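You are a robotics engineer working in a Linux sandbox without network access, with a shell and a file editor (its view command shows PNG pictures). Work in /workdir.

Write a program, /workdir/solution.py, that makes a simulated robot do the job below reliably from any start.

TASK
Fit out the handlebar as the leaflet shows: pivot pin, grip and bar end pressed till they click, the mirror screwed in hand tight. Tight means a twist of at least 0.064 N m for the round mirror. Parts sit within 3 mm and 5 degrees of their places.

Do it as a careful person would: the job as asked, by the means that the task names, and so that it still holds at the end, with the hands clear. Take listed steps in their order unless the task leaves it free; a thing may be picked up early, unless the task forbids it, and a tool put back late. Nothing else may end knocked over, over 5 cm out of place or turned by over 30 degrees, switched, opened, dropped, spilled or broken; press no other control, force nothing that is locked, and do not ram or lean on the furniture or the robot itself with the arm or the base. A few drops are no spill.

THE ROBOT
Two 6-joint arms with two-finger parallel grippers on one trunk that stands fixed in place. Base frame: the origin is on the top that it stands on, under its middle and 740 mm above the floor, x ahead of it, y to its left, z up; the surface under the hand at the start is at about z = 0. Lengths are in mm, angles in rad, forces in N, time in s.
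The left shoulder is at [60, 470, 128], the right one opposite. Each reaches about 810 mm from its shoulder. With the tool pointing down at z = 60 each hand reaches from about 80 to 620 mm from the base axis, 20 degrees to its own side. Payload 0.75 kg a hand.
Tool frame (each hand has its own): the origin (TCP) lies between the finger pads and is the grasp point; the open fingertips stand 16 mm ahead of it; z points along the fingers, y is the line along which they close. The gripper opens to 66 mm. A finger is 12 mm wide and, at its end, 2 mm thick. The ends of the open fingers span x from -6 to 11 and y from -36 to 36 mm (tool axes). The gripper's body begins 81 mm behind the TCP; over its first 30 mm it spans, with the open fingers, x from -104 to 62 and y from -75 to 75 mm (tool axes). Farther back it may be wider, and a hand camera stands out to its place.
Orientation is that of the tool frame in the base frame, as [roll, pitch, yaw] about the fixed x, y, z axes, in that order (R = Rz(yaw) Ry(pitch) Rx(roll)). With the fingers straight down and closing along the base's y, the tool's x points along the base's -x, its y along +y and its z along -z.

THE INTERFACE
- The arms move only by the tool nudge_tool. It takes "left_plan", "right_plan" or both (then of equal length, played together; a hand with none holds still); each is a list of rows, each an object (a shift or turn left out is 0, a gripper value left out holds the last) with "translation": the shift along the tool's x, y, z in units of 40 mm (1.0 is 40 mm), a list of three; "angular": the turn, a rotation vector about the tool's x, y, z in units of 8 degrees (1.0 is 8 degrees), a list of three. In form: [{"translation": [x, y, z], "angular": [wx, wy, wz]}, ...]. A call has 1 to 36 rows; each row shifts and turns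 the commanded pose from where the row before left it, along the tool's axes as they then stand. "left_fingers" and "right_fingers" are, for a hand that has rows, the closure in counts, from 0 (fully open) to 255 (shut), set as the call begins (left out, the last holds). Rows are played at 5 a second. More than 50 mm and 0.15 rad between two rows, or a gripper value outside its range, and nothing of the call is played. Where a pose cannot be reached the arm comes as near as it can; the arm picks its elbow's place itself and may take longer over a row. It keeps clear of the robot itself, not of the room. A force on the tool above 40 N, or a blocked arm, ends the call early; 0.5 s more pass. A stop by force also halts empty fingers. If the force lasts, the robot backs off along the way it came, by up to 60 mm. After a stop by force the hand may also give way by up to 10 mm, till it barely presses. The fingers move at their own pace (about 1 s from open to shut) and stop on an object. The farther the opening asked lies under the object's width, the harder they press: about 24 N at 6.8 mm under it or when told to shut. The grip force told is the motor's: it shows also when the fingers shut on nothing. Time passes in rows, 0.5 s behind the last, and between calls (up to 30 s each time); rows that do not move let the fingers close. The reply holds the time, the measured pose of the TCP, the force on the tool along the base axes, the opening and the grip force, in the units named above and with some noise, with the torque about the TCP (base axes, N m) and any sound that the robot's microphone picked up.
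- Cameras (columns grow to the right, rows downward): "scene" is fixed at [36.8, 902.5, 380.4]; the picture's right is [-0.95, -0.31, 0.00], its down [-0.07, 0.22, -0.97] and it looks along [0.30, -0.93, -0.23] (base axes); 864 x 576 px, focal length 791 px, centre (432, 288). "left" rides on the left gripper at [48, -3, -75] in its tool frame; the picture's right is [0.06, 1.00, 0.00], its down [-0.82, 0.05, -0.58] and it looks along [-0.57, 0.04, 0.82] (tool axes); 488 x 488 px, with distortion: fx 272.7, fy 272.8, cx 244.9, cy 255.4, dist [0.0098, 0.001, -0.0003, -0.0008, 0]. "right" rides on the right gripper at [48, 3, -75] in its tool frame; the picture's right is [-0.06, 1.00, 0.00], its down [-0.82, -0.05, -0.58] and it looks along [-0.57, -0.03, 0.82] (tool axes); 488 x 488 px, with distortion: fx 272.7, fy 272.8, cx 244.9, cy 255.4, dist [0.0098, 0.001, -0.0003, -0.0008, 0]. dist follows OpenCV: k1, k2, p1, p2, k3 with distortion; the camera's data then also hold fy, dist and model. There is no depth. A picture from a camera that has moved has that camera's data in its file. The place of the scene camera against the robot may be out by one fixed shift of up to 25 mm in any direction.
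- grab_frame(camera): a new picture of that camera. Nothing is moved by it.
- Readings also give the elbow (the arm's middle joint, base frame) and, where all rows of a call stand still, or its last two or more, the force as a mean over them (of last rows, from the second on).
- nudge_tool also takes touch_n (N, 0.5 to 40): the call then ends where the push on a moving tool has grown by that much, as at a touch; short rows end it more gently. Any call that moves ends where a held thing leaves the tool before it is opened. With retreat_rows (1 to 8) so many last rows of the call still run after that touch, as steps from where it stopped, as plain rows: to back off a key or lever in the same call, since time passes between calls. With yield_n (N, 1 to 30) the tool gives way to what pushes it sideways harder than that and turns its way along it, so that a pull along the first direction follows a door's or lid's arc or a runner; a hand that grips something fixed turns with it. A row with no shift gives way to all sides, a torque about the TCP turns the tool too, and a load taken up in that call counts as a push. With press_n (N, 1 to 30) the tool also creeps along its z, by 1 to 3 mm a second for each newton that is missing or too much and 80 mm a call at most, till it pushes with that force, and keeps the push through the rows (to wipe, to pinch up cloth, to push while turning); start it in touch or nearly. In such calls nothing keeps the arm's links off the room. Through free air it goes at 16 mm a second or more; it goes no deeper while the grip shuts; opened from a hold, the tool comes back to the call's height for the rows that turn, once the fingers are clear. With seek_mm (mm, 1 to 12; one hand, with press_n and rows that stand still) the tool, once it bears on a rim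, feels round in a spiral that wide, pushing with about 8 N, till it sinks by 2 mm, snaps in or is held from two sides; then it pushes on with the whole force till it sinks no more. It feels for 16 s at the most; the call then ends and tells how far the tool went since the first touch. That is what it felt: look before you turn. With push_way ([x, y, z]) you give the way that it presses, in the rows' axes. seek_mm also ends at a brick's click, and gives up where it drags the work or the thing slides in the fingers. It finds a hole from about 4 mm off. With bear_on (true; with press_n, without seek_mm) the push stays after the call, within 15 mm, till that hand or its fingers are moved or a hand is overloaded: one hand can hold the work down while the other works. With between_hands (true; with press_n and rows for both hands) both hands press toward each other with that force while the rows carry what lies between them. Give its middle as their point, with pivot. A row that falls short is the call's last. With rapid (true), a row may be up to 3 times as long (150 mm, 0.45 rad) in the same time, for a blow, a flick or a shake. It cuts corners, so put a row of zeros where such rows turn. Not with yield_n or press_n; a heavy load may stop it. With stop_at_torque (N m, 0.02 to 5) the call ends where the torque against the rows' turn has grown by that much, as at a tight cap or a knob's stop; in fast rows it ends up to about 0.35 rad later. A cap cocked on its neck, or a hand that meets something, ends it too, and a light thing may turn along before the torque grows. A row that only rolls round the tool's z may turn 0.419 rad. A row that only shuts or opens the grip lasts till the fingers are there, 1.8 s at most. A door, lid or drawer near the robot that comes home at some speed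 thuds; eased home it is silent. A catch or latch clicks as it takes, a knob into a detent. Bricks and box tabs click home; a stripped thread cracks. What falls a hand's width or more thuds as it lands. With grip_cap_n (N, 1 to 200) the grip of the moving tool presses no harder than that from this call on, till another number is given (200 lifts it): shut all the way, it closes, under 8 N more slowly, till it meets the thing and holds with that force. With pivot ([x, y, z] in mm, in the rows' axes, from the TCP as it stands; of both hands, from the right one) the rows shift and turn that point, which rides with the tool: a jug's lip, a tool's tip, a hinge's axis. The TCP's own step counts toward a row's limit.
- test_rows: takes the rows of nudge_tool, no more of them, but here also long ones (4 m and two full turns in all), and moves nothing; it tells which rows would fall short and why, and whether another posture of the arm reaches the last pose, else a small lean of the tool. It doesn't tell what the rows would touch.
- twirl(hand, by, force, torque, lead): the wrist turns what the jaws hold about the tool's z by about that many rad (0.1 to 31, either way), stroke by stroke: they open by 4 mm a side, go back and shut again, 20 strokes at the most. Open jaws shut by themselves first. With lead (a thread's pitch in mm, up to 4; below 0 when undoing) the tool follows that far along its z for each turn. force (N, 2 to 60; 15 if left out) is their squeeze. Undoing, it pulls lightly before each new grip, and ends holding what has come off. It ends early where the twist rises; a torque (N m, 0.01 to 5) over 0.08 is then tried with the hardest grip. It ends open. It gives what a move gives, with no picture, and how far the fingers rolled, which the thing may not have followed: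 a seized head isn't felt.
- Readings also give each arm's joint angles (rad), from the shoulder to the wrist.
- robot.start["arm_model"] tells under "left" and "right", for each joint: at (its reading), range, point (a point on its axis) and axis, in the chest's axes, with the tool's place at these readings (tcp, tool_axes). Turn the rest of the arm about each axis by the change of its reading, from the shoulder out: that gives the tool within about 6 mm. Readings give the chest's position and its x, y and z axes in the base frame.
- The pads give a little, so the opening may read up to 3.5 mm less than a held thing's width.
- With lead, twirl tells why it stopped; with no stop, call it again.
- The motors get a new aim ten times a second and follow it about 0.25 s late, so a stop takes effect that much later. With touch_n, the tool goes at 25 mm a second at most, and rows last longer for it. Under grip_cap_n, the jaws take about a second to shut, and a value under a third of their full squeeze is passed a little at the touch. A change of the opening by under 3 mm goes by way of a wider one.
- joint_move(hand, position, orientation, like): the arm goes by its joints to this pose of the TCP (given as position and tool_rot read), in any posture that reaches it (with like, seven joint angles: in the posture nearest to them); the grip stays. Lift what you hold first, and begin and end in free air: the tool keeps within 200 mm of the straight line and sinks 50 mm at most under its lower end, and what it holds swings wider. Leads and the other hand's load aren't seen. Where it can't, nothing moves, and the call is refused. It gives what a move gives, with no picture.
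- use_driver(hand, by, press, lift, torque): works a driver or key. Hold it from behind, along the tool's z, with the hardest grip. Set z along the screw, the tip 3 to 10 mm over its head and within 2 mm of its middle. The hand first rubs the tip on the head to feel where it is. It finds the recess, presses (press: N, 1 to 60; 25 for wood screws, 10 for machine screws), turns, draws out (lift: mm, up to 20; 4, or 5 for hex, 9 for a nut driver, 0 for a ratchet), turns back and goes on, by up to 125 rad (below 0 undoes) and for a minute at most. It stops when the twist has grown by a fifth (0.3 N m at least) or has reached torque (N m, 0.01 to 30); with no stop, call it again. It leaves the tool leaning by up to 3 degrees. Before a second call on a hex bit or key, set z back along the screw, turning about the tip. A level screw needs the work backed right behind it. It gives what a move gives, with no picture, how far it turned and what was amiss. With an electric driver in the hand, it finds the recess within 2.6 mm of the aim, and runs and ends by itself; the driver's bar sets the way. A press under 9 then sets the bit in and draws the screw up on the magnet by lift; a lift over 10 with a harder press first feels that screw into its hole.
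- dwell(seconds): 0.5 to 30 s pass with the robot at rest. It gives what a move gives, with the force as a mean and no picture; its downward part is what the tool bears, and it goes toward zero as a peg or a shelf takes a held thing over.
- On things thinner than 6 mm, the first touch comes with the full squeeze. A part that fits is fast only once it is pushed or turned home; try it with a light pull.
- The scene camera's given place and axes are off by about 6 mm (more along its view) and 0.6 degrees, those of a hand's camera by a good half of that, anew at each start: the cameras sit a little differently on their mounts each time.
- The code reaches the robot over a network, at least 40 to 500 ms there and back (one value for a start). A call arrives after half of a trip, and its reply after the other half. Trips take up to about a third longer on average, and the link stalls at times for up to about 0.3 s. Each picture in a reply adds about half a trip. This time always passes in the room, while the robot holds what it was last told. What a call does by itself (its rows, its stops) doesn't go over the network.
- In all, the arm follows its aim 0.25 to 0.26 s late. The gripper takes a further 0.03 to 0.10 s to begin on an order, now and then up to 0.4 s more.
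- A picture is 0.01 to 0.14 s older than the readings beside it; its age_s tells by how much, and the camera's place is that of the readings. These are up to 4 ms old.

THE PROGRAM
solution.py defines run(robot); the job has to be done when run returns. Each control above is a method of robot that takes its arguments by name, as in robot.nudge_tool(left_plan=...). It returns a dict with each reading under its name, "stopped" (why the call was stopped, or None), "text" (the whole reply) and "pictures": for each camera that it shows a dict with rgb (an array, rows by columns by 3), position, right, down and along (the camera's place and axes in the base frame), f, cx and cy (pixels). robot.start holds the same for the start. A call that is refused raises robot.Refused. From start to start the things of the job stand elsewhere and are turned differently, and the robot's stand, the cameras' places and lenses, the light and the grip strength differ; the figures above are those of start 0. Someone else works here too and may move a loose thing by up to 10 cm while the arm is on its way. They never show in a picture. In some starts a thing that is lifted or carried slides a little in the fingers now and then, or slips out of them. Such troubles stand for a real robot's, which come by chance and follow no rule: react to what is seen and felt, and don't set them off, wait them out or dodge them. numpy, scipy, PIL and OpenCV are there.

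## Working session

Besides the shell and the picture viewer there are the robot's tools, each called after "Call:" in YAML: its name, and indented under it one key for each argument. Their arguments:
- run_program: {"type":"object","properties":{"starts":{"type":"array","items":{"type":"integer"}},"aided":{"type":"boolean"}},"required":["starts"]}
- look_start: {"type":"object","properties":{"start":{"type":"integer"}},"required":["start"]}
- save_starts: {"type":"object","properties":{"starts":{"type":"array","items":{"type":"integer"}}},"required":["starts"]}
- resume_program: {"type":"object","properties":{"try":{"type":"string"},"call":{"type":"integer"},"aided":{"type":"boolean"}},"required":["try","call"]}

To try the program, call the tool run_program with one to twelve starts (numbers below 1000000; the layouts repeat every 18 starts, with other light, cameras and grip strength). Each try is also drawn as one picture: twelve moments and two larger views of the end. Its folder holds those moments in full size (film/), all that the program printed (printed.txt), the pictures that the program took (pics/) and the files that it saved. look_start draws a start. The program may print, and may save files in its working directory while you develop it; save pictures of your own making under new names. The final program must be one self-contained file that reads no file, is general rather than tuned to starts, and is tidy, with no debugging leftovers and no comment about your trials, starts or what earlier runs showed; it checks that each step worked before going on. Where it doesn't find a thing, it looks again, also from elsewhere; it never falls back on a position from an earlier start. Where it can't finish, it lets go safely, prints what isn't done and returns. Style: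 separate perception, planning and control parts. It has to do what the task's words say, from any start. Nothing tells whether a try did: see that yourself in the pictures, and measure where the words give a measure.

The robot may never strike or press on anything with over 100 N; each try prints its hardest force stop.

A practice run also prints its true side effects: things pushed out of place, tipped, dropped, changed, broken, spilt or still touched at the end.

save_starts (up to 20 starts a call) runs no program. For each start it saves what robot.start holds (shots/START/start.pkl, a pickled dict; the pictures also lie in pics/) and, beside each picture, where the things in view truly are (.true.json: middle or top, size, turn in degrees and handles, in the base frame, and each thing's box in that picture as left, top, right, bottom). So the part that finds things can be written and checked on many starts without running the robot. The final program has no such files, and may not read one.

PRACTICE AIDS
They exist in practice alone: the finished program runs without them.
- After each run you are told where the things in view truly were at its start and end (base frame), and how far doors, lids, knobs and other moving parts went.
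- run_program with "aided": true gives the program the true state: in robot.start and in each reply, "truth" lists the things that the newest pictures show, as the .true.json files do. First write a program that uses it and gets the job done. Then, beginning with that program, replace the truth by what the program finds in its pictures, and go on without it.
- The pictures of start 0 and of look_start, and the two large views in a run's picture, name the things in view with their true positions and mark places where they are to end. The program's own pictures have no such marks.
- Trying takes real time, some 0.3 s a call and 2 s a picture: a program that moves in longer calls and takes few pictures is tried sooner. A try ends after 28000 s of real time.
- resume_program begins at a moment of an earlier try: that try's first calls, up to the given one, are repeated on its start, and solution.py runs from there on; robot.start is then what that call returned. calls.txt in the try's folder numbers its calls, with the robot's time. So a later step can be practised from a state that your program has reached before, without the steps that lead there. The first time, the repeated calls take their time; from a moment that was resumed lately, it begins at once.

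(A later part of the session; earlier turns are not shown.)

```bash
cd /workdir; cat src/h_skills.py
```

```text
# ======================================================================================
# Skills: moving about, looking, taking and letting go
# ======================================================================================

FIXTURES = (GRIP_BOARD, LEVER_BOARD, STUB, LEAFLET)
UNEXPLORED = [box((100, 700), (-520, 520), (0, 190), "mat"), box((560, 700), (-340, 300), (0, 270), "mat")]
SURVEY = ((310, 290, 285, -0.6, 20), (265, 185, 260, -1.1, 10))     # x, y, z, yaw and tilt of the left hand
SEARCH_SPOTS = np.array([(x, y, 10.0) for x in (140, 320, 500) for y in range(-475, 476, 190)])


def overhead(side, x, y, z, yaw, tilt_deg):
    """A tool pose high over the bench, given for the left hand and mirrored for the right."""
    sign = np.sign(SHOULDERS[side][1])
    return flat_pose(x, y * sign, yaw * sign, z) @ spin(EY, tilt_deg * DEG) @ DOWNWARD


def parking(side):
    return overhead(side, 300, 380, 280, -0.4, 0)


def nearer_side(point):
    return "left" if point[1] > 0 else "right"


class Moving:
    """Collision-free moves of the hands."""

    def __init__(self, robot):
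        self.rig = Rig(robot)
        self.world, self.hands = self.rig.world, self.rig.hands

    def held(self, side):
        return [kind for kind in PARTS if self.world[kind].parent is self.world.arms[side]]

    def obstacles(self, side, *without):
        unexplored = [(UNEXPLORED, np.eye(4))] * (not all(self.world[kind].known for kind in FIXTURES))
        return self.world.solids((*without, *self.held(side))) + self.world.arms[OTHER[side]].solids() + unexplored

    def way_to(self, side, goal):
        hand = self.hands[side]
        balls = hand_balls(round(hand.arm.width))
        for kind in self.held(side):
            balls = with_part(balls, kind, self.world[kind].local)
        return plan_path(side, hand.pose, goal, balls, self.obstacles(side))

    def travel(self, side, goal, make_way=True):
        """Moves a hand through free air; the other hand makes way if it has to."""
        path = self.way_to(side, goal)
        aside = not path and make_way and self.way_to(OTHER[side], parking(OTHER[side]))
        if aside:
            self.hands[OTHER[side]].travel(aside)
            path = self.way_to(side, goal)
        if not path:
            raise Setback(f"no free way for the {side} hand")
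        self.hands[side].travel(path)

    def park(self, side):
        if distance_between(self.hands[side].pose, parking(side)) > 30:
            self.travel(side, parking(side))


class Looking(Moving):
    """Finding things and keeping track of them."""

    def look(self, *sides):
        """Takes pictures and refits the fixtures to them; gives the views, and whether the stub was in one."""
        views = self.rig.pictures(*sides)
        seen = {kind for kind in (STUB, LEVER_BOARD, GRIP_BOARD) for side, view in views.items()
                if self.world.observe(view, side, kind).taken}
        return views, STUB in seen

    def sees(self, kind, *sides):
        """Refits a part that lies or sits somewhere and may have moved a little; True if it is seen."""
        return self.world.track(self.look(*sides)[0], kind, [spread(0.2, 0.2), spread(3, 4)])

    def go_to_see(self, side, points, distances, without=(), reserved=(), **options):
        """Takes a hand's camera to where it sees the points; False if there is no such place."""
        covers = [*self.world.solids((*without, STAND)), *self.world.arms[OTHER[side]].solids(), *reserved]
        goal = plan_vantage(self.world.arms[side], np.array(points), distances, [*self.obstacles(side), *reserved],
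                            covers, **options)
        if goal is not None:
            self.travel(side, goal)
        return goal is not None

    def go_to_study(self, side, kind, **options):
        points = place(self.world[kind].pose, part_points(kind))
        return self.go_to_see(side, points[::len(points) // 24 + 1], (170, 200, 240), [kind], **options)

    def eye(self, side):
        arm = self.world.arms[side]
        return place(arm.pose, arm.mount[:3, 3])

    def survey(self):
        """Finds the fixtures, and has both cameras see the stub so that both arms agree on it."""
        witnesses = set()
        for spot in SURVEY:
            for side in SHOULDERS:
                self.travel(side, overhead(side, *spot))
            views = self.rig.pictures(*SHOULDERS)
            witnesses |= {kind: recognise(self.world, views, kind) for kind in FIXTURES}[STUB]
        for spot in SEARCH_SPOTS[np.argsort(np.linalg.norm(SEARCH_SPOTS - (350, 0, 0), axis=1))]:
            if not all(self.world[kind].known for kind in FIXTURES):
                self.overview(nearer_side(spot), spot)
        if not all(self.world[kind].known for kind in FIXTURES):
            raise Setback("the stub, the boards and the leaflet were not all found")
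        for side in sorted(set(SHOULDERS) - witnesses):
            self.check_stub(side)

    def overview(self, side, spot, **options):
        """Looks at a spot from high up and checks the fixtures; gives the views and what was seen."""
        if not self.go_to_see(side, [spot], (370, 330, 420), [STUB], **{"height": 75} | options):
            return {}, []
        views = self.rig.pictures(side)
        return views, [kind for kind in FIXTURES if recognise(self.world, views, kind)]

    def check_stub(self, side):
        """Sees the stub anew with one camera, also where it has been moved."""
        self.park(OTHER[side])
        eyes = []
        for _ in range(3):
            if STUB in self.overview(side, self.world[STUB].pose[:3, 3], unlike=eyes)[1]:
                return
            eyes.append(self.eye(side))
        raise Setback("the stub is not seen")

    def find(self, kind, near):
        """Searches the bench for a part, from the nearest spots outward, from above and then aslant."""
        self.world.forget(kind)
        near = np.r_[np.clip(near[:2], BENCH[0] + 100, BENCH[1] - 100), 10]
        spots = [near, *SEARCH_SPOTS[np.argsort(np.linalg.norm(SEARCH_SPOTS - near, axis=1))]]
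        decoys = []
        for height, spot in itertools.product((85, 50), spots):
            side = nearer_side(spot)
            if abs(spot[1]) < 200:
                self.park(OTHER[side])
            for view in self.overview(side, spot, height=height)[0].values():
                for sighting in sightings(self.world, view, side, kind)[:3]:
                    point = sighting.spot[:3, 3]
                    if sighting.merit > WEAK_MERIT and all(np.linalg.norm(point - decoy) > 25 for decoy in decoys):
                        if self.confirm(kind, sighting):
                            return
                        decoys.append(point)
        raise Setback(f"the {kind.name} was not found")

    def confirm(self, kind, sighting):
        """Goes close to a sighting, and adopts the part if it is there."""
        point = sighting.spot[:3, 3] + EZ * sighting.rest.level
        side = nearer_side(point)
        self.world.put(kind, sighting.pose, spread(10, 10))
        reached = self.go_to_study(side, kind, height=75)
        self.world.forget(kind)
        if not reached:
            return False
        found = sightings(self.world, self.look(side)[0][side], side, kind)
        if found and found[0].merit >= FAIR_MERIT:
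            adopt(self.world, kind, found[0])
        return self.world[kind].known

    def locate(self, side, kind):
        """Makes sure where a part lies: by a close look where it is believed to be, else by a search."""
        body, near = self.world[kind], self.last_seen[kind]
        eyes = []
        while body.known and len(eyes) < 2:
            self.world.loosen(kind, spread(1.5, 1))
            if self.go_to_study(side, kind, unlike=eyes) and self.sees(kind, side):
                return
            eyes.append(self.eye(side))
        self.find(kind, body.pose[:3, 3] if body.known else near)
        self.go_to_study(side, kind, height=45, unlike=[self.eye(side)])
        self.sees(kind, side)

    def last_seen(self):
        return {kind: self.world[HOLDERS.get(kind, [LEVER_BOARD])[0]].pose[:3, 3] for kind in PARTS}


# How far from its seat each part first meets the stub, and where on the part that happens.
MOUTHS = {LEVER: (20.9, (2.5, -9, 0)), PIN: (22.1, (0, 0, -16.5)), RING: (126.3, (-2.5, 0, 0)),
          TUBE: (121.3, (-59.5, 0, 0)), GRIP: (114.0, (-59, 0, 0)), PLUG: (29.7, (-28, 0, 0)),
          MIRROR: (10.0, (0, 0, 0))}
STAGING = 22.0


class Handling(Looking):
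    """Taking parts, letting them go, and sliding the stub."""

    def seat(self, kind):
        return self.world[STUB].pose @ kind.seat

    def offset(self, kind):
        """How far a part is from its seat along its axis, and how far its leading end is off that axis."""
        tip = np.array(MOUTHS[kind][1])
        miss = place(inverse(self.seat(kind)) @ self.world[kind].pose, tip) - tip
        return miss @ kind.axis, miss - (miss @ kind.axis) * kind.axis

    def slant(self, kind):
        """The angle between a part and its seat."""
        turn = inverse(self.seat(kind)) @ self.world[kind].pose
        if kind is LEVER:
            return np.linalg.norm(rotation_vector(turn))
        return np.arccos(np.clip(kind.axis @ turn[:3, :3] @ kind.axis, -1, 1))

    def entered(self, kind):
        distance, aside = self.offset(kind)
        return -6 < distance < MOUTHS[kind][0] - 3.5 and np.linalg.norm(aside) < 6 and self.slant(kind) < 20 * DEG

    def way_in(self, kind):
        """The distances from the seat at which the hand has to be clear."""
        mouth = MOUTHS[kind][0]
        return {RING: 8.0, PIN: 0.0}.get(kind, 1.5), mouth, mouth + STAGING

    def hover(self, side, kind):
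        """Puts the open hand over a part; gives the hold and the tool pose for it."""
        body = self.world[kind]
        for _ in range(3):
            seen = body.pose
            plan = plan_pick(side, kind, seen, self.seat(kind), self.way_in(kind),
                             self.world.solids([kind]), self.world.solids([kind]))
            if plan is None:
                raise Setback(f"no way to take the {kind.name}")
            hold, rolled = plan
            self.travel(side, rolled @ hold.tool @ shift(z=-HOVER))
            if not self.sees(kind, side):
                raise Setback(f"the {kind.name} is not where it was")
            goal = body.pose @ inverse(seen) @ rolled @ hold.tool
            if distance_between(goal, rolled @ hold.tool) < 8:
                return hold, goal
        raise Setback(f"the {kind.name} does not stay put")

    def take(self, side, kind):
        hand = self.hands[side]
        hold, goal = self.hover(side, kind)
        other = [(shape, shift(z=FAR) @ where) for shape, where in self.world.arms[OTHER[side]].solids()]
        if clearances(side, shift(z=FAR) @ goal[None], hand_balls(OPEN), other)[0] < 15:
            self.park(OTHER[side])
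        hand.grip(hold.opening)
        hand.line(goal @ shift(z=-14))
        hand.settle(goal @ shift(z=-14), within=1.2, tries=3)
        hand.line(goal, pace=6)
        hand.settle(goal, within=0.9, tries=3)
        hand.grip(0)
        if abs(hand.arm.width - hold.width + 1) > 3.5:
            self.world.loosen(kind, spread(4, 4))
            hand.grip(hold.opening)
            hand.line(goal @ shift(z=-HOVER))
            raise Setback(f"the fingers missed the {kind.name}")
        pads = shift(PAD_X, 0, 10)
        slip = step_between(goal @ pads, hand.pose @ pads) * (1, 0, 1, kind is LEVER, 1, 0)
        in_hand = inverse(hold.tool @ pads @ step_pose(slip) @ inverse(pads))
        self.world.put(kind, hand.pose @ in_hand, np.zeros((6, 6)), hand.arm)
        self.world.loosen(kind, self.slip(kind, 1.5) + spread(0.4, 0))

    def lost(self, side, kind):
        return self.hands[side].arm.width < 0.5 * min(hold.width for hold in holds(kind))

    def slip(self, kind, size):
        """The covariance of a held part's sliding between the pads by about so many mm, and turning there."""
        doubt = spread([size, 0.12, size], np.array([1.5 if kind is LEVER else 0.9, 1.5, 0.6]) * size)
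        return carried(doubt, shift(-PAD_X, 0, -10) @ self.world[kind].local)

    def let_go(self, side, kind, parent=None):
        """Opens the fingers a little, so that the part stays where it is."""
        hand = self.hands[side]
        hand.relax()
        self.last_seen[kind] = self.world[kind].pose[:3, 3]
        self.world.put(kind, self.world[kind].pose, spread(1.5, 2), parent)
        hand.grip(OPEN if kind is MIRROR else hand.arm.width + 14)

    def draw_back(self, side, distance=HOVER):
        hand = self.hands[side]
        hand.line(hand.pose @ shift(z=-distance), pace=10)
        hand.grip(OPEN)

    def lay_down(self, side, kind):
        hand = self.hands[side]
        goal = plan_lay_down(side, kind, self.world[kind].local, hand.arm.width, self.world.solids([kind]))
        if goal is None:
            raise Setback(f"no room to lay the {kind.name} down")
        self.travel(side, shift(z=35) @ goal)
        hand.line(goal, pace=6)
        self.let_go(side, kind)
        self.draw_back(side)
        self.world.loosen(kind, spread(4, 4))

    def stub_spot(self):
        where = self.world[STUB].pose
        return np.r_[where[:2, 3], yaw_of(where)]

    def arrange_stub(self):
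        """Slides the stub to where both arms can work on it, in as few holds as will do."""
        for _ in range(6):
            mast = rolls(PIN, 24)[:, :2, 0] * 62
            fixed = [ground_points(kind, self.world[kind].pose) for kind in (LEVER_BOARD, GRIP_BOARD, LEAFLET)]
            loose = [ground_points(kind, self.world[kind].pose) for kind in PARTS
                     if self.world[kind].known and self.world[kind].parent is None]
            spots = plan_slide(self.stub_spot(), np.vstack([mast, *fixed]), np.vstack([mast, *loose]))
            if np.linalg.norm((spots[-1] - spots[0]) / WORKING_RANGE) < 0.7:
                return
            path = [flat_pose(*spot) for spot in spots]
            solids = self.world.solids([STUB, *(kind for kind in PARTS if self.world[kind].parent is self.world[STUB])])
            for count in range(len(path), 2, -2):
                chosen = plan_two_holds(path[:count], solids)
                if chosen:
                    self.slide_stub(path[:count], chosen)
                    break
            else:
                raise Setback("no way to hold the stub")
        raise Setback("the stub does not get to its working spot")

    def slide_stub(self, path, chosen):
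        stub = self.world[STUB]
        for index, (side, hold) in enumerate(chosen.items()):
            self.travel(side, stub.pose @ hold.tool @ shift(z=-HOVER), make_way=index == 0)
        if not self.look(*chosen)[1] or distance_between(stub.pose, path[0]) > 15:
            raise Setback("the stub is not where it was")
        for side, hold in chosen.items():
            self.hands[side].line(stub.pose @ hold.tool)
            self.hands[side].settle(stub.pose @ hold.tool, within=1.5, turn=1.5 * DEG, tries=2)
        path = np.array([stub.pose, *paced(path, 5)])
        places = [hold.tool[0, 3] for hold in chosen.values()]
        forces = np.array([sliding_forces(step, places) for step in map(step_between, path, path[1:])])
        try:
            for side in chosen:
                self.hands[side].grip(0)
            aims = {}
            for index, (side, hold) in enumerate(chosen.items()):
                hand = self.hands[side]
                aims[hand] = [hand.aims_along([where @ hold.tool], where[:3, :3] @ force)[0]
                              for where, force in zip(path[1:], forces[:, index])]
            self.rig.play(aims)
        finally:
            post, bar = (self.hands[side].pose @ inverse(hold.tool) for side, hold in chosen.items())
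            post, bar = place(post, (-121, 0, 84)), place(bar, (55, 0, BAR_Z))
            yaw = np.arctan2(*(bar - post)[1::-1])
            self.world.put(STUB, flat_pose(*post[:2], yaw) @ shift(121), flat_spread(6, 3))
            self.rig.play({hand: [hand.rest(hand.arm.joints)] for hand in self.hands.values()})
            for side in chosen:
                self.hands[side].grip(OPEN)
            for side in chosen:
                self.hands[side].line(self.hands[side].pose @ shift(z=-HOVER))
        if not self.look(*chosen)[1]:
            raise Setback("the stub is not where it was slid to")
```

```bash
cd /workdir; cat src/i_fitting.py; cat dev/full.py dev/hooks.py
```

```text
# ======================================================================================
# Skills: fitting the parts
# ======================================================================================

CLICKING = (PIN, GRIP, PLUG)
PRESS_LIMITS = {LEVER: 4, PIN: 24, RING: 8, TUBE: 10, GRIP: 24, PLUG: 28}       # N
WRIST_SWING = 2.75
SCREW_GRIP, TIGHT_TWIST = 16.0, 0.2     # N and N m


def across(kind, angle):
    """A direction square to a part's axis, in the axes of its seat."""
    return rotation(kind.axis * angle) @ np.roll(kind.axis, 1)


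class Fitting(Handling):
    """Bringing a held part to its seat."""
    tight = False       # whether the mirror has been felt to be tight

    def tool_at(self, side, kind, distance, aside=(0, 0, 0)):
        target = self.seat(kind) @ shift(*kind.axis * distance + aside)
        return tool_for(kind, target, self.world[kind].local, self.hands[side].pose)

    def push(self, kind, force):
        return -force * self.seat(kind)[:3, :3] @ kind.axis

    def advance(self, side, kind, distance, force=0.0, aside=(0, 0, 0), pace=4.0):
        """Moves a held part along its axis, pushing with a force; gives how far from its seat it got."""
        self.hands[side].line(self.tool_at(side, kind, distance, aside), pace, force=self.push(kind, force))
        return self.offset(kind)[0]

    def watch(self, side, kind, slip=0.3):
        """Refits a held part with both cameras, allowing for more and more slip; True if it is seen."""
        views = self.look(OTHER[side], side)[0]
        if self.lost(side, kind):
            raise Setback(f"the {kind.name} has slipped out")
        return self.world.track(views, kind, [self.slip(kind, size) for size in (slip, 4, 12)])

    def post_observer(self, side, kind):
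        """Puts the free hand's camera where it sees a part go in, clear of the working hand."""
        hand, (mouth, tip) = self.hands[side], MOUTHS[kind]
        around = np.vstack([np.eye(3), -np.eye(3)]) * 14
        points = place(self.seat(kind), tip + kind.axis * (mouth + 12) + around)
        tools = [self.tool_at(side, kind, distance) for distance in np.linspace(0, mouth, int(mouth / 50) + 2)]
        tools.append(tools[0] @ shift(z=-HOVER))
        stroke = [solid for tool in tools for solid in arm_solids(side, tool, hand.arm.width + 14)]
        if kind is MIRROR:
            stroke += [(SWEPT_HAND, tools[0]), (SWEPT_HAND, tools[-1])]
        if not self.go_to_see(OTHER[side], points, (130, 160, 200, 250), [kind], stroke, height=25,
                              unlike=[self.eye(side)]):
            self.park(OTHER[side])

    def present(self, side, kind):
        """Brings a held part before its seat, where the cameras of both hands see it."""
        hand = self.hands[side]
        for _ in range(3):
            in_hand = self.world[kind].local
            plan = plan_mating(side, kind, self.seat(kind), in_hand, self.way_in(kind), hand.arm.width + 8,
                               self.world.solids([kind]), least=-2.5)
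            if plan is None:
                self.lay_down(side, kind)
                raise Setback(f"the {kind.name} cannot be fitted as it is held")
            goal = plan[0] @ shift(*kind.axis * self.way_in(kind)[2]) @ inverse(in_hand)
            self.travel(side, goal @ spin(EZ, (kind is MIRROR) * (-WRIST_SWING - hand.joints_for(goal)[5])))
            self.post_observer(side, kind)
            if not self.watch(side, kind, 1.5):
                raise Setback(f"the {kind.name} is not seen in the hand")
            if distance_between(in_hand, self.world[kind].local) < 25:
                return

    def line_up(self, side, kind, aside):
        """Sets the part's leading end a little before the mouth, that far off the axis."""
        hand, (mouth, tip) = self.hands[side], MOUTHS[kind]
        for _ in range(3):
            far = self.offset(kind)[0] > mouth + 12 or np.linalg.norm(self.offset(kind)[1] - aside) > 3
            goal = self.tool_at(side, kind, mouth + (9 if far else 3), aside)
            if distance_between(hand.pose, goal) > 4:
                hand.line(goal, pace=6)
            if not far:
                hand.settle(goal, self.seat(kind) @ shift(*tip + kind.axis * mouth), 0.55 + kind.axis)
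            self.watch(side, kind)
            if not far and np.linalg.norm(self.offset(kind)[1] - aside) < 0.9:
                return

    def wiggle(self, side, kind, aside):
        """Feels round for the mouth under a light push."""
        distance = self.offset(kind)[0] - 1
        angles = np.linspace(0, 5 * np.pi, 22)
        path = [self.tool_at(side, kind, distance, aside + across(kind, angle) * (1 + angle / (10 if kind is LEVER else 5))) for angle in angles]
        hand = self.hands[side]
        self.rig.play({hand: hand.aims_along([*path, self.tool_at(side, kind, distance)], self.push(kind, 2.5))})

    def enter(self, side, kind):
        """Gets the part's leading end in, by tries round the spot where the mouth is seen."""
        mouth = MOUTHS[kind][0]
        for attempt in range(5):
            aside = across(kind, attempt * np.pi / 2) * 1.4 * (attempt > 0)
            self.line_up(side, kind, aside)
            if self.advance(side, kind, mouth - 5, 1.5, aside) > mouth - 3.5:
                self.wiggle(side, kind, aside)
                self.advance(side, kind, mouth - 6, 2.5)
            self.watch(side, kind, 1)
            if self.entered(kind):
                return
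            self.advance(side, kind, mouth + 5)
        raise Setback(f"the {kind.name} does not go in")

    def drive(self, side, kind):
        """Pushes an entered part home, harder wherever it sticks, till it clicks or stops."""
        end, force = self.way_in(kind)[0] if kind is RING else 0, 2.0
        distance = self.offset(kind)[0]
        while force <= PRESS_LIMITS[kind] and distance > -6:
            stride = 3 if force > 4 else 16 if distance > 45 else 7
            goal = max(distance - stride, end - 0.5)
            before, distance = distance, self.advance(side, kind, goal, force, pace=stride / 2)
            if self.rig.clicked if kind in CLICKING else distance < end + 0.8:
                return
            if before - distance < 1:
                force += 2 if kind is LEVER else 4
            elif distance > 6:
                force = max(force - 2, 2)

    def tap_ring(self, side):
        """Pushes the ring the last of its way with the fingers narrowed to either side of the bar."""
        hand, seat, width = self.hands[side], self.seat(RING), 27
        back = inverse(seat)
        fingers = place(back @ hand.pose, hand_balls(width)[:, :3])
        lead = fingers[np.linalg.norm(fingers[:, 1:], axis=1) < 18.5, 0].min() - 2.5
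        start = hand.pose
        before, home = (seat @ shift(distance - lead) @ back @ start for distance in (self.offset(RING)[0] + 7, -0.5))
        hand.line(before, pace=6)
        hand.grip(width)
        hand.line(home, pace=3, force=self.push(RING, 2.5))
        hand.line(seat @ shift(6) @ back @ home, pace=6)
        hand.grip(50)
        self.world.put(RING, seat @ shift(1), spread([2.5, 1, 1], 2), self.world[STUB])

    def turn_mirror(self, side, angle, force=0.0):
        """Turns the held mirror clockwise about the boss, a little at a time; True once it is tight."""
        hand, seat = self.hands[side], self.seat(MIRROR)
        start, width = self.tool_at(side, MIRROR, self.offset(MIRROR)[0]), hand.arm.width
        marks = np.linspace(0, angle, int(angle / (0.3 if self.offset(MIRROR)[0] < 1.3 else 0.8)) + 2)
        for first, last in zip(marks, marks[1:]):
            hand.follow([seat @ spin(EZ, -turn) @ inverse(seat) @ start for turn in np.linspace(first, last, 5)],
                        pace=28, force=self.push(MIRROR, force))
            if abs(hand.arm.torque[2]) > TIGHT_TWIST or hand.arm.width > width + 2:
                return True
        return False

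    def regrip_mirror(self, side):
        """Lets the mirror stand, turns the wrist back over it and takes it again."""
        hand, body = self.hands[side], self.world[MIRROR]
        self.let_go(side, MIRROR, self.world[STUB])
        over = shift(z=HOVER)
        hold = min(holds(MIRROR), key=lambda hold: abs(hand.joints_for(body.pose @ hold.tool)[5] + 1.3))
        above = over @ hand.pose
        hand.follow([*straight_path(hand.pose, above),
                     *joint_path(side, solve_joints(side, np.array([above, over @ body.pose @ hold.tool])))], pace=28)
        self.stand_mirror()
        if not (self.sees(MIRROR, OTHER[side], side) and self.entered(MIRROR)):
            raise Setback("the mirror does not stand in the boss")
        hand.line(body.pose @ hold.tool)
        hand.grip(0, SCREW_GRIP)
        if abs(hand.arm.width - hold.width) > 3.5:
            raise Setback("the fingers missed the mirror")
        self.world.put(MIRROR, body.pose, spread(1, 1), hand.arm)

    def stand_mirror(self):
        """Takes the mirror to be upright in the boss, as deep and turned as far as it was last known."""
        seat = self.seat(MIRROR)
        turn = spin(EZ, yaw_of(inverse(seat) @ self.world[MIRROR].pose))
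        self.world.put(MIRROR, seat @ shift(z=self.offset(MIRROR)[0]) @ turn, spread([0.5, 0.5, 1.2], [1, 1, 5]),
                       self.world[STUB])

    def screw_in(self, side):
        hand = self.hands[side]
        for stroke in range(16):
            if self.turn_mirror(side, WRIST_SWING - hand.arm.joints[5], 0 if stroke else 3):
                self.tight = True
                return
            self.regrip_mirror(side)
        raise Setback("the mirror does not get tight")


# ======================================================================================
# The job
# ======================================================================================

WORKERS = {LEVER: "left", PIN: "left", RING: "right", TUBE: "right", GRIP: "right", PLUG: "right", MIRROR: "left"}
TRIES = 6


class Job(Fitting):
    def find_loose_parts(self):
        for kind in (LEVER, PIN):
            if not self.world[kind].known:
                self.find(kind, self.last_seen[kind])

    def fitted(self, kind):
        distance, aside = self.offset(kind)
        if kind in (*CLICKING, MIRROR):
            return self.entered(kind) and distance < 4.5 and (self.tight if kind is MIRROR else self.rig.clicked)
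        return abs(distance) < 2.2 and np.linalg.norm(aside) < 2.5 and self.slant(kind) < 5 * DEG

    def fit(self, kind):
        side, hand = WORKERS[kind], self.hands[WORKERS[kind]]
        if not self.held(side):
            self.locate(side, kind)
            if self.fitted(kind):
                return
            self.take(side, kind)
            if not self.entered(kind):
                hand.line(shift(z=35) @ hand.pose, pace=8)
        if not self.entered(kind):
            self.rig.clicked = self.tight = False
            self.present(side, kind)
            self.enter(side, kind)
        if kind is MIRROR:
            self.screw_in(side)
        else:
            self.drive(side, kind)
            self.watch(side, kind, 1)
            if not self.entered(kind):
                raise Setback(f"the {kind.name} has gone astray")
        self.let_go(side, kind, self.world[STUB])
        if kind is RING:
            self.tap_ring(side)
        self.draw_back(side)
        self.world.loosen(kind, spread(2 * kind.axis, 0))
        if not (self.sees(kind, OTHER[side], side) and self.fitted(kind)):
            raise Setback(f"the {kind.name} is not home")

    def recover(self):
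        """Brings the hands and the belief back into a state from which a step can start again."""
        self.rig.call("dwell", seconds=1.5)
        for side, hand in self.hands.items():
            for kind in self.held(side):
                if self.lost(side, kind):
                    self.last_seen[kind] = self.world[kind].pose[:3, 3]
                    self.world.forget(kind)
                elif not self.entered(kind):
                    self.advance(side, kind, self.way_in(kind)[2]) if self.near_seat(kind) else hand.relax()
            if not self.held(side) and hand.arm.width < OPEN - 3:
                hand.grip(hand.arm.width + 10)
                self.draw_back(side, 25)

    def near_seat(self, kind):
        distance, aside = self.offset(kind)
        return -6 < distance < self.way_in(kind)[2] and np.linalg.norm(aside) < 10

    def attempt(self, name, step):
        for tried in range(TRIES):
            try:
                if tried:
                    self.recover()
                step()
                return True
            except Setback as setback:
                print(f"{name}: {setback}")
        return False

    def clear_hands(self):
        for side in SHOULDERS:
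            for kind in self.held(side):
                if self.entered(kind):
                    self.let_go(side, kind, self.world[STUB])
                    self.draw_back(side)
                else:
                    self.lay_down(side, kind)
            self.park(side)

    def carry_out(self):
        steps = [("find the stub and the boards", self.survey), ("find the loose parts", self.find_loose_parts),
                 ("turn the stub to the arms", self.arrange_stub)]
        steps += [(f"fit the {kind.name}", functools.partial(self.fit, kind)) for kind in PARTS]
        while steps and self.attempt(*steps[0]):
            steps.pop(0)
        if not self.attempt("clear the hands", self.clear_hands):
            steps.append(("clear the hands", None))
        print("Not done: " + "; ".join(name for name, _ in steps) if steps else "The handlebar is fitted out.")


def run(robot):
    Job(robot).carry_out()
# full run with logging
import traceback
def _wrap(cls, name, after=None):
    f = getattr(cls, name)
    def g(self, *a, **k):
        short = [x.name if isinstance(x, Kind) else x for x in a if isinstance(x, (Kind, str, int, float))]
        log('>', name, *short); t = _time.process_time()
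        r = f(self, *a, **k)
        if after: after(self, r, *a, **k)
        return r
    setattr(cls, name, g)
def _st(note): return lambda self, r, side, kind, *a, **k: state(self, side, kind, note + ' %s' % (np.round(a[:2], 1) if note == 'adv' else ''))
for _n in ('survey', 'overview', 'check_stub', 'find', 'confirm', 'locate', 'park'): _wrap(Looking if _n != 'park' else Moving, _n)
for _n in ('hover', 'take', 'let_go', 'lay_down', 'arrange_stub', 'slide_stub', 'draw_back'): _wrap(Handling, _n)
for _n in ('present', 'post_observer', 'line_up', 'enter', 'drive', 'tap_ring', 'regrip_mirror', 'screw_in'): _wrap(Fitting, _n)
_wrap(Job, 'recover')
_adv, _watch, _wig, _turn = Fitting.advance, Fitting.watch, Fitting.wiggle, Fitting.turn_mirror
def _my_adv(self, side, kind, distance, force=0.0, *a, **k):
    r = _adv(self, side, kind, distance, force, *a, **k); state(self, side, kind, 'adv to %.1f f %.0f' % (distance, force)); return r
def _my_watch(self, side, kind, *a): r = _watch(self, side, kind, *a); state(self, side, kind, 'watched %s' % r); return r
def _my_wig(self, side, kind, *a): say('wiggle', kind.name); _wig(self, side, kind, *a); state(self, side, kind, 'wiggled')
def _my_turn(self, side, *a, **k):
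    r = _turn(self, side, *a, **k); state(self, side, MIRROR, 'turned %s %s tz %s' % (np.round(a, 2), r, self.hands[side].arm.torque)); return r
Fitting.advance, Fitting.watch, Fitting.wiggle, Fitting.turn_mirror = _my_adv, _my_watch, _my_wig, _my_turn
_sight = sightings
def sightings(world, view, side, kind):
    r = _sight(world, view, side, kind); log('  sightings', getattr(view, 'tag', ''), kind.name, ['%.2f %s r%d' % (s.merit, s.spot[:2, 3].round(), RESTS[kind].index(s.rest)) for s in r[:3]]); return r
_attempt = Job.attempt
def _my_attempt(self, name, step):
    if name in _DONE: return True
    ok = _attempt(self, name, step); _DONE.append(name) if ok else 0; self._done = list(_DONE)
    kind = next((k for k in PARTS if name.endswith(k.name)), None)
    say('STEP', name, ok, 'sim %d s cpu %d s' % (self.rig.reply['time_s'], _time.process_time()))
    if kind and _TRUTH: true_state(self, kind)
    checkpoint(self, '%d' % len(_DONE))
    if _STOP and name.endswith(_STOP): raise SystemExit
    return ok
Job.attempt = _my_attempt
_DONE = []; _STOP = None; _RESUME = None
_print = print
def print(*a, **k):
    _print(*a, **k)
    if not k and not str(a[0]).startswith('['): log('PRINT', *a)
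def run(robot):
    robot = _Robot(robot)
    job = restore(robot, *_RESUME) if _RESUME else Job(robot)
    _DONE[:] = getattr(job, '_done', [])
    try: job.carry_out()
    except SystemExit: pass
    except Exception: say(traceback.format_exc()[-1500:])
# ---------------- development hooks (never part of the final program) ----------------
import os, pickle, time as _time, io
np.set_printoptions(suppress=True, linewidth=200, precision=2)
_LOG = open('log.txt', 'w'); _N = [0]; _T0 = _time.time(); _TRUTH = {}
def log(*a):
    print('[%d %ds]' % (_N[0], _time.time() - _T0), *a, file=_LOG, flush=True)
def say(*a):
    print('[%d]' % _N[0], *a); log(*a)
_USUAL = tuple(a + b for a in ('left_', 'right_') for b in ('position', 'tool_rot', 'wrist_force', 'torque', 'gripper_width', 'finger_force', 'joint angles', 'elbow', 'mean force')) + ('time_s', 'chest', 'left joints allow', 'right joints allow', 'head pan', 'hardest press', 'stops so far')
class _Robot:
    def __init__(s, robot): s._r = robot; s.start = robot.start; s.Refused = robot.Refused; _note(robot.start)
    def __getattr__(s, name):
        def f(**kw):
            r = getattr(s._r, name)(**kw); _N[0] += 1; _note(r)
            extra = [l for l in r['text'].splitlines() if not l.startswith(_USUAL) and l.strip()] if name != 'grab_frame' else []
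            keys = {k: v for k, v in r.items() if not k.startswith(_USUAL) and k not in ('text', 'pictures', 'truth') and v is not None}
            if extra: say('REPLY', name, str(extra)[:200])
            if name != 'grab_frame': log('   call', name, 'L', r['left_position'], r['left_wrist_force'], r['left_gripper_width'], 'R', r['right_position'], r['right_wrist_force'], r['right_gripper_width'], 't', r['time_s'])
            return r
        return f
def _note(r):
    for t in r.get('truth') or []: _TRUTH[t['name']] = t
_NAMES = {'handlebar stub': STUB, 'lever board': LEVER_BOARD, 'grip board': GRIP_BOARD}
def put_truth(w):
    T = _TRUTH
    for n, k in _NAMES.items():
        if n in T: w.put(k, flat_pose(*T[n]['centre'][:2], T[n]['yaw'] * DEG), flat_spread(1, .5))
    for k, (b, p) in HOLDERS.items():
        if w[b].known: w.put(k, w[b].pose @ p, spread(1, .7), w[b])
    if 'pivot pin' in T: w.put(PIN, shift(*T['pivot pin']['centre']), spread([2, 2, .7], .2))
    if 'brake lever' in T:
        t = T['brake lever']; w.put(LEVER, flat_pose(*t['centre'][:2], t['yaw'] * DEG, t['centre'][2]) @ shift(-73, -14, 0), spread([3, 3, 2], [2 + t['tilt'] * .7, 1.5 + t['tilt'] * .3, 1.5]))
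    if 'handlebar leaflet' in T:
        t = T['handlebar leaflet']; w.put(LEAFLET, flat_pose(*t['centre'][:2], (t['yaw'] + 90) * DEG) @ shift(-96.5), flat_spread(3, 1))
def truth_of(*words):
    return [(t['name'], t['centre'], t.get('yaw'), t.get('tilt')) for n, t in _TRUTH.items() if any(w in n for w in words)]
os.makedirs('ov', exist_ok=True)
_view, _observe = World.view, World.observe
def _my_view(self, side, picture):
    v = _view(self, side, picture); v.tag = '%03d_%s' % (_N[0], side[0]); v.picture = picture
    v.overlay = cv2.resize((255 * (np.clip(v.rgb[..., ::-1], 0, 255) / 255) ** .75).astype('uint8'), None, fx=2, fy=2, interpolation=cv2.INTER_CUBIC); v.k = 0
    cv2.imwrite('ov/%s.jpg' % v.tag, v.overlay); _dump(v, self, side)
    return v
def _dump(v, w, side):
    pickle.dump(dict(side=side, picture={k: x for k, x in v.picture.items() if k != 'rgb'}, balance=w.arms[side].balance, mount=w.arms[side].mount,
                     arms={s: (a.pose, a.width, a.reading) for s, a in w.arms.items()}, bodies={k.name: b.pose for k, b in w.bodies.items() if b.known}), open('ov/%s.pkl' % v.tag, 'wb'))
def _my_observe(self, view, side, kind, *a, **kw):
    rel = lambda: inverse(self.arms[side].pose) @ self[kind].pose
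    before = rel(); fit = _observe(self, view, side, kind, *a, **kw)
    if fit.count:
        d = step_between(before, rel()); (kind in PARTS or kind is STUB or not fit.taken or np.abs(d[:3]).max() > 4) and log('  see', view.tag, kind.name, 'OK' if fit.taken else 'NO', 'sup %.2f n %d like %.2f' % (fit.support, fit.count, likeness(kind.shape, view, fit.pose)), 'S' * int(fit.searched), 'moved', d[:3].round(1), (d[3:] / DEG).round(1))
        self.aim(view, side, kind); e = outline(kind.shape, self[kind].pose, view, 3.0)
        colour = [(0, 255, 255), (255, 0, 255), (0, 255, 0), (0, 128, 255), (255, 255, 0)][view.k % 5] if fit.taken else (0, 0, 255); view.k += 1
        for u in (view.pixels(place(self[kind].pose, e.points)) + .5) * 2 - .5: cv2.circle(view.overlay, tuple(np.round(u * 16).astype(int)), 12, colour, -1, cv2.LINE_AA, 4)
        cv2.imwrite('ov/%s.jpg' % view.tag, view.overlay); _dump(view, self, side)
    return fit
World.view, World.observe = _my_view, _my_observe
class _P(pickle.Pickler):
    def persistent_id(s, o):
        if isinstance(o, Kind): return ('kind', o.name)
        if isinstance(o, _Robot): return ('robot', 0)
        if isinstance(o, type) and globals().get(o.__name__) is o: return ('class', o.__name__)
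def checkpoint(job, name):
    with open('ck_%s.pkl' % name, 'wb') as f: _P(f).dump((_N[0], job, {k: v for k, v in _TRUTH.items()}))
    log('checkpoint', name)
def restore(robot, run, name):
    class U(pickle.Unpickler):
        def persistent_load(s, p):
            if p[0] == 'kind': return next(k for k in globals().values() if isinstance(k, Kind) and k.name == p[1])
            return robot if p[0] == 'robot' else globals()[p[1]]
    _N[0], job, T = U(open('/workdir/runs/%s/ck_%s.pkl' % (run, name), 'rb')).load(); _TRUTH.update(T)
    for a in job.world.arms.values():
        was = a.reading; a.take(robot.start); log('restore diff', step_between(was, a.reading))
    return job
_settle = Hand.settle
def _my_settle(self, goal, point=None, *a, **kw):
    n = _N[0]; e0 = step_between(goal, self.pose); ok = _settle(self, goal, point, *a, **kw); e = step_between(goal, self.pose)
    log('  settle', self.side, ok, _N[0] - n, 'from', e0[:3].round(1), (e0[3:] / DEG).round(1), 'to', e[:3].round(1), (e[3:] / DEG).round(1), 'trim', (self.trim * 1e3).round(1)); return ok
Hand.settle = _my_settle

_DATA = []
_play = Rig.play
def _my_play(self, aims, **o):
    try: _play(self, aims, **o)
    finally:
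        for h in aims:
            if h.command_known: _DATA.append((h.side, h.command, h.arm.reading, h.arm.force, h.arm.torque))
        pickle.dump(_DATA, open('joints.pkl', 'wb'))
Rig.play = _my_play
def state(job, side, kind, note=''):
    d, a = job.offset(kind); rel = inverse(job.seat(kind)) @ job.world[kind].pose
    ang = rotation_vector(turn_between(kind.axis, rel[:3, :3] @ kind.axis)) if kind is not LEVER else rotation_vector(rel)
    arm = job.hands[side].arm
    log(note, kind.name, 'd %.1f' % d, 'aside', a.round(1), 'ang', (ang / DEG).round(1), 'F', (job.seat(kind)[:3, :3].T @ arm.force).round(0), 'w', arm.width)
def true_state(job, kind):
    n = [k for k in _TRUTH if kind.name in k]
    s = _TRUTH['handlebar stub']; S = flat_pose(*s['centre'][:2], s['yaw'] * DEG)
    for k in n: t = _TRUTH[k]; say('  TRUE', k, place(inverse(S), t['centre']).round(1), 'yaw', round(t['yaw'] - s['yaw'], 1), 'tilt', t.get('tilt'), 'stub', s['centre'], s['yaw'])
```

```bash
cd /workdir; grep -v "call " runs/024_start12/log.txt | awk '/STEP fit the pivot pin/{p=1} p' | head -70 | cut -c1-220
```

```text
[164 545s] STEP fit the pivot pin True sim 350 s cpu 52 s
[164 545s]   TRUE pivot pin [-72.7  36.   90. ] yaw 142.0 tilt 0 stub [267.0, -10.0, 57.0] -94.0
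[164 545s] checkpoint 5
[164 545s] > locate right thrust ring
[167 554s]   see 167_r thrust ring OK sup 0.83 n 53 like 0.73  moved [-0.  -0.5 -0.6] [ 0.  -0.4  0.1]
[167 554s] > take right thrust ring
[167 554s] > hover right thrust ring
[170 561s]   see 170_r handlebar stub OK sup 0.83 n 95 like 0.75  moved [ 0.2  0.6 -0.8] [ 0.1 -0.  -0. ]
[170 561s]   see 170_r thrust ring OK sup 0.89 n 74 like 0.96  moved [-0.2  0.4  0.3] [ 0.  -0.1  0. ]
[172 564s]   settle right True 0 from [ 0.7 -1.2 -0.2] [ 0.3  0.  -0.4] to [ 0.7 -1.2 -0.2] [ 0.3  0.  -0.4] trim [0. 0. 0. 0. 0. 0.]
[175 568s]   settle right True 2 from [ 0.1 -2.3  0.1] [ 0.3  0.  -0.4] to [ 0.4 -0.6  0.1] [-0.1  0.  -0.4] trim [0.  0.  0.  0.5 1.9 2. ]
[178 574s] PRINT fit the thrust ring: the fingers missed the thrust ring
[178 574s] > recover
[180 577s] > draw_back right 25
[182 580s] > locate right thrust ring
[185 591s]   see 185_r handlebar stub OK sup 0.79 n 104 like 0.76  moved [ 0.2 -0.3 -1.3] [ 0.  -0.2  0.1]
[185 591s]   see 185_r lever board NO sup 0.90 n 32 like 0.63  moved [0. 0. 0.] [0. 0. 0.]
[185 592s]   see 185_r thrust ring NO sup 0.47 n 64 like 0.79 S moved [0. 0. 0.] [0. 0. 0.]
[185 592s]   see 185_r thrust ring NO sup 0.49 n 64 like 0.85 S moved [0. 0. 0.] [0. 0. 0.]
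[188 605s]   see 188_r thrust ring OK sup 0.59 n 63 like 0.68 S moved [-1.  -1.2 -2.8] [-0.5 -1.   1.4]
[188 605s]   see 188_r thrust ring OK sup 0.61 n 61 like 0.69 S moved [-0.1 -0.9 -4. ] [-0.1  0.3  1.4]
[188 605s] > take right thrust ring
[188 605s] > hover right thrust ring
[192 618s]   see 192_r handlebar stub OK sup 0.82 n 69 like 0.79  moved [-0.3  0.7  0.2] [0.1 0.  0. ]
[192 618s]   see 192_r lever board NO sup 0.96 n 37 like 0.84  moved [0. 0. 0.] [0. 0. 0.]
[192 618s]   see 192_r thrust ring NO sup 0.29 n 78 like 0.07  moved [0. 0. 0.] [0. 0. 0.]
[192 618s]   see 192_r thrust ring NO sup 0.30 n 80 like 0.36 S moved [0. 0. 0.] [0. 0. 0.]
[192 618s] PRINT fit the thrust ring: the thrust ring is not where it was
[192 618s] > recover
[193 621s] > locate right thrust ring
[196 627s]   see 196_r handlebar stub OK sup 0.80 n 230 like 0.65  moved [-0.3  0.5 -0.6] [ 0. -0. -0.]
[196 627s]   see 196_r thrust ring NO sup 0.35 n 64 like 0.33  moved [0. 0. 0.] [0. 0. 0.]
[196 627s]   see 196_r thrust ring NO sup 0.45 n 60 like 0.82 S moved [0. 0. 0.] [0. 0. 0.]
[199 640s]   see 199_r thrust ring OK sup 0.52 n 47 like 0.40 S moved [ 7.9  4.9 -0.9] [-0.7 -2.3 -3.4]
[199 640s]   see 199_r thrust ring OK sup 0.53 n 49 like 0.36 S moved [ 7.9  4.8 -1. ] [-0.  -2.5 -4.2]
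[199 640s] > take right thrust ring
[199 640s] > hover right thrust ring
[202 651s]   see 202_r handlebar stub OK sup 0.82 n 74 like 0.68  moved [-0.1  0.9  0.4] [ 0.1  0.  -0. ]
[202 651s]   see 202_r lever board NO sup 0.99 n 29 like 0.75  moved [0. 0. 0.] [0. 0. 0.]
[202 651s]   see 202_r thrust ring NO sup 0.32 n 89 like 0.08  moved [0. 0. 0.] [0. 0. 0.]
[202 651s]   see 202_r thrust ring NO sup 0.45 n 75 like 0.69 S moved [0. 0. 0.] [0. 0. 0.]
[202 652s] PRINT fit the thrust ring: the thrust ring is not where it was
[202 652s] > recover
[203 654s] > locate right thrust ring
[206 663s]   see 206_r handlebar stub OK sup 0.78 n 225 like 0.63  moved [-0.4  0.  -0.4] [-0.  0.  0.]
[206 663s]   see 206_r thrust ring NO sup 0.43 n 62 like 0.87 S moved [0. 0. 0.] [0. 0. 0.]
[206 663s]   see 206_r thrust ring OK sup 0.58 n 70 like 0.94 S moved [  7.9  -4.1 -11.7] [  5.2 -18.1   9.6]
[206 663s] > take right thrust ring
[206 663s] > hover right thrust ring
[209 674s]   see 209_r thrust ring NO sup 0.42 n 52 like 0.70  moved [0. 0. 0.] [0. 0. 0.]
[209 675s]   see 209_r thrust ring NO sup 0.29 n 53 like 0.63 S moved [0. 0. 0.] [0. 0. 0.]
[209 675s] PRINT fit the thrust ring: the thrust ring is not where it was
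[209 675s] > recover
[210 677s] > locate right thrust ring
[213 684s]   see 213_r handlebar stub NO sup 0.80 n 27 like 0.00  moved [0. 0. 0.] [0. 0. 0.]
[213 684s]   see 213_r thrust ring NO sup 0.44 n 27 like 0.64  moved [0. 0. 0.] [0. 0. 0.]
[213 684s]   see 213_r thrust ring NO sup 0.30 n 50 like 0.48 S moved [0. 0. 0.] [0. 0. 0.]
[216 695s]   see 216_r thrust ring NO sup 0.48 n 64 like 0.79  moved [0. 0. 0.] [0. 0. 0.]
[216 695s]   see 216_r thrust ring OK sup 0.51 n 58 like 0.90 S moved [-1.8 -0.4 -3.1] [ -0.  -10.5  -0.1]
[216 695s] > find thrust ring
[216 695s] > overview right
[220 710s]   see 220_r handlebar stub OK sup 0.66 n 55 like 0.64  moved [-0.   2.6  0.1] [-0.1  0.  -0.3]
[220 711s]   sightings 220_r thrust ring ['0.00 [ 172. -373.] r0']
[220 711s] > overview right
[223 719s]   see 223_r handlebar stub OK sup 0.69 n 91 like 0.80  moved [-0.4  1.6  1. ] [-0.   0.1 -0.2]
[223 721s]   sightings 223_r thrust ring ['0.52 [ 174. -380.] r1', '0.48 [ 174. -380.] r1', '0.39 [ 177. -379.] r1']
[223 721s] > confirm thrust ring
[226 729s]   sightings 226_r thrust ring ['0.38 [ 177. -381.] r1', '0.33 [ 177. -381.] r1', '0.00 [ 175. -375.] r0']
[226 729s] > overview right
[229 737s]   see 229_r handlebar stub NO sup 0.75 n 14 like 0.17  moved [0. 0. 0.] [0. 0. 0.]
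```

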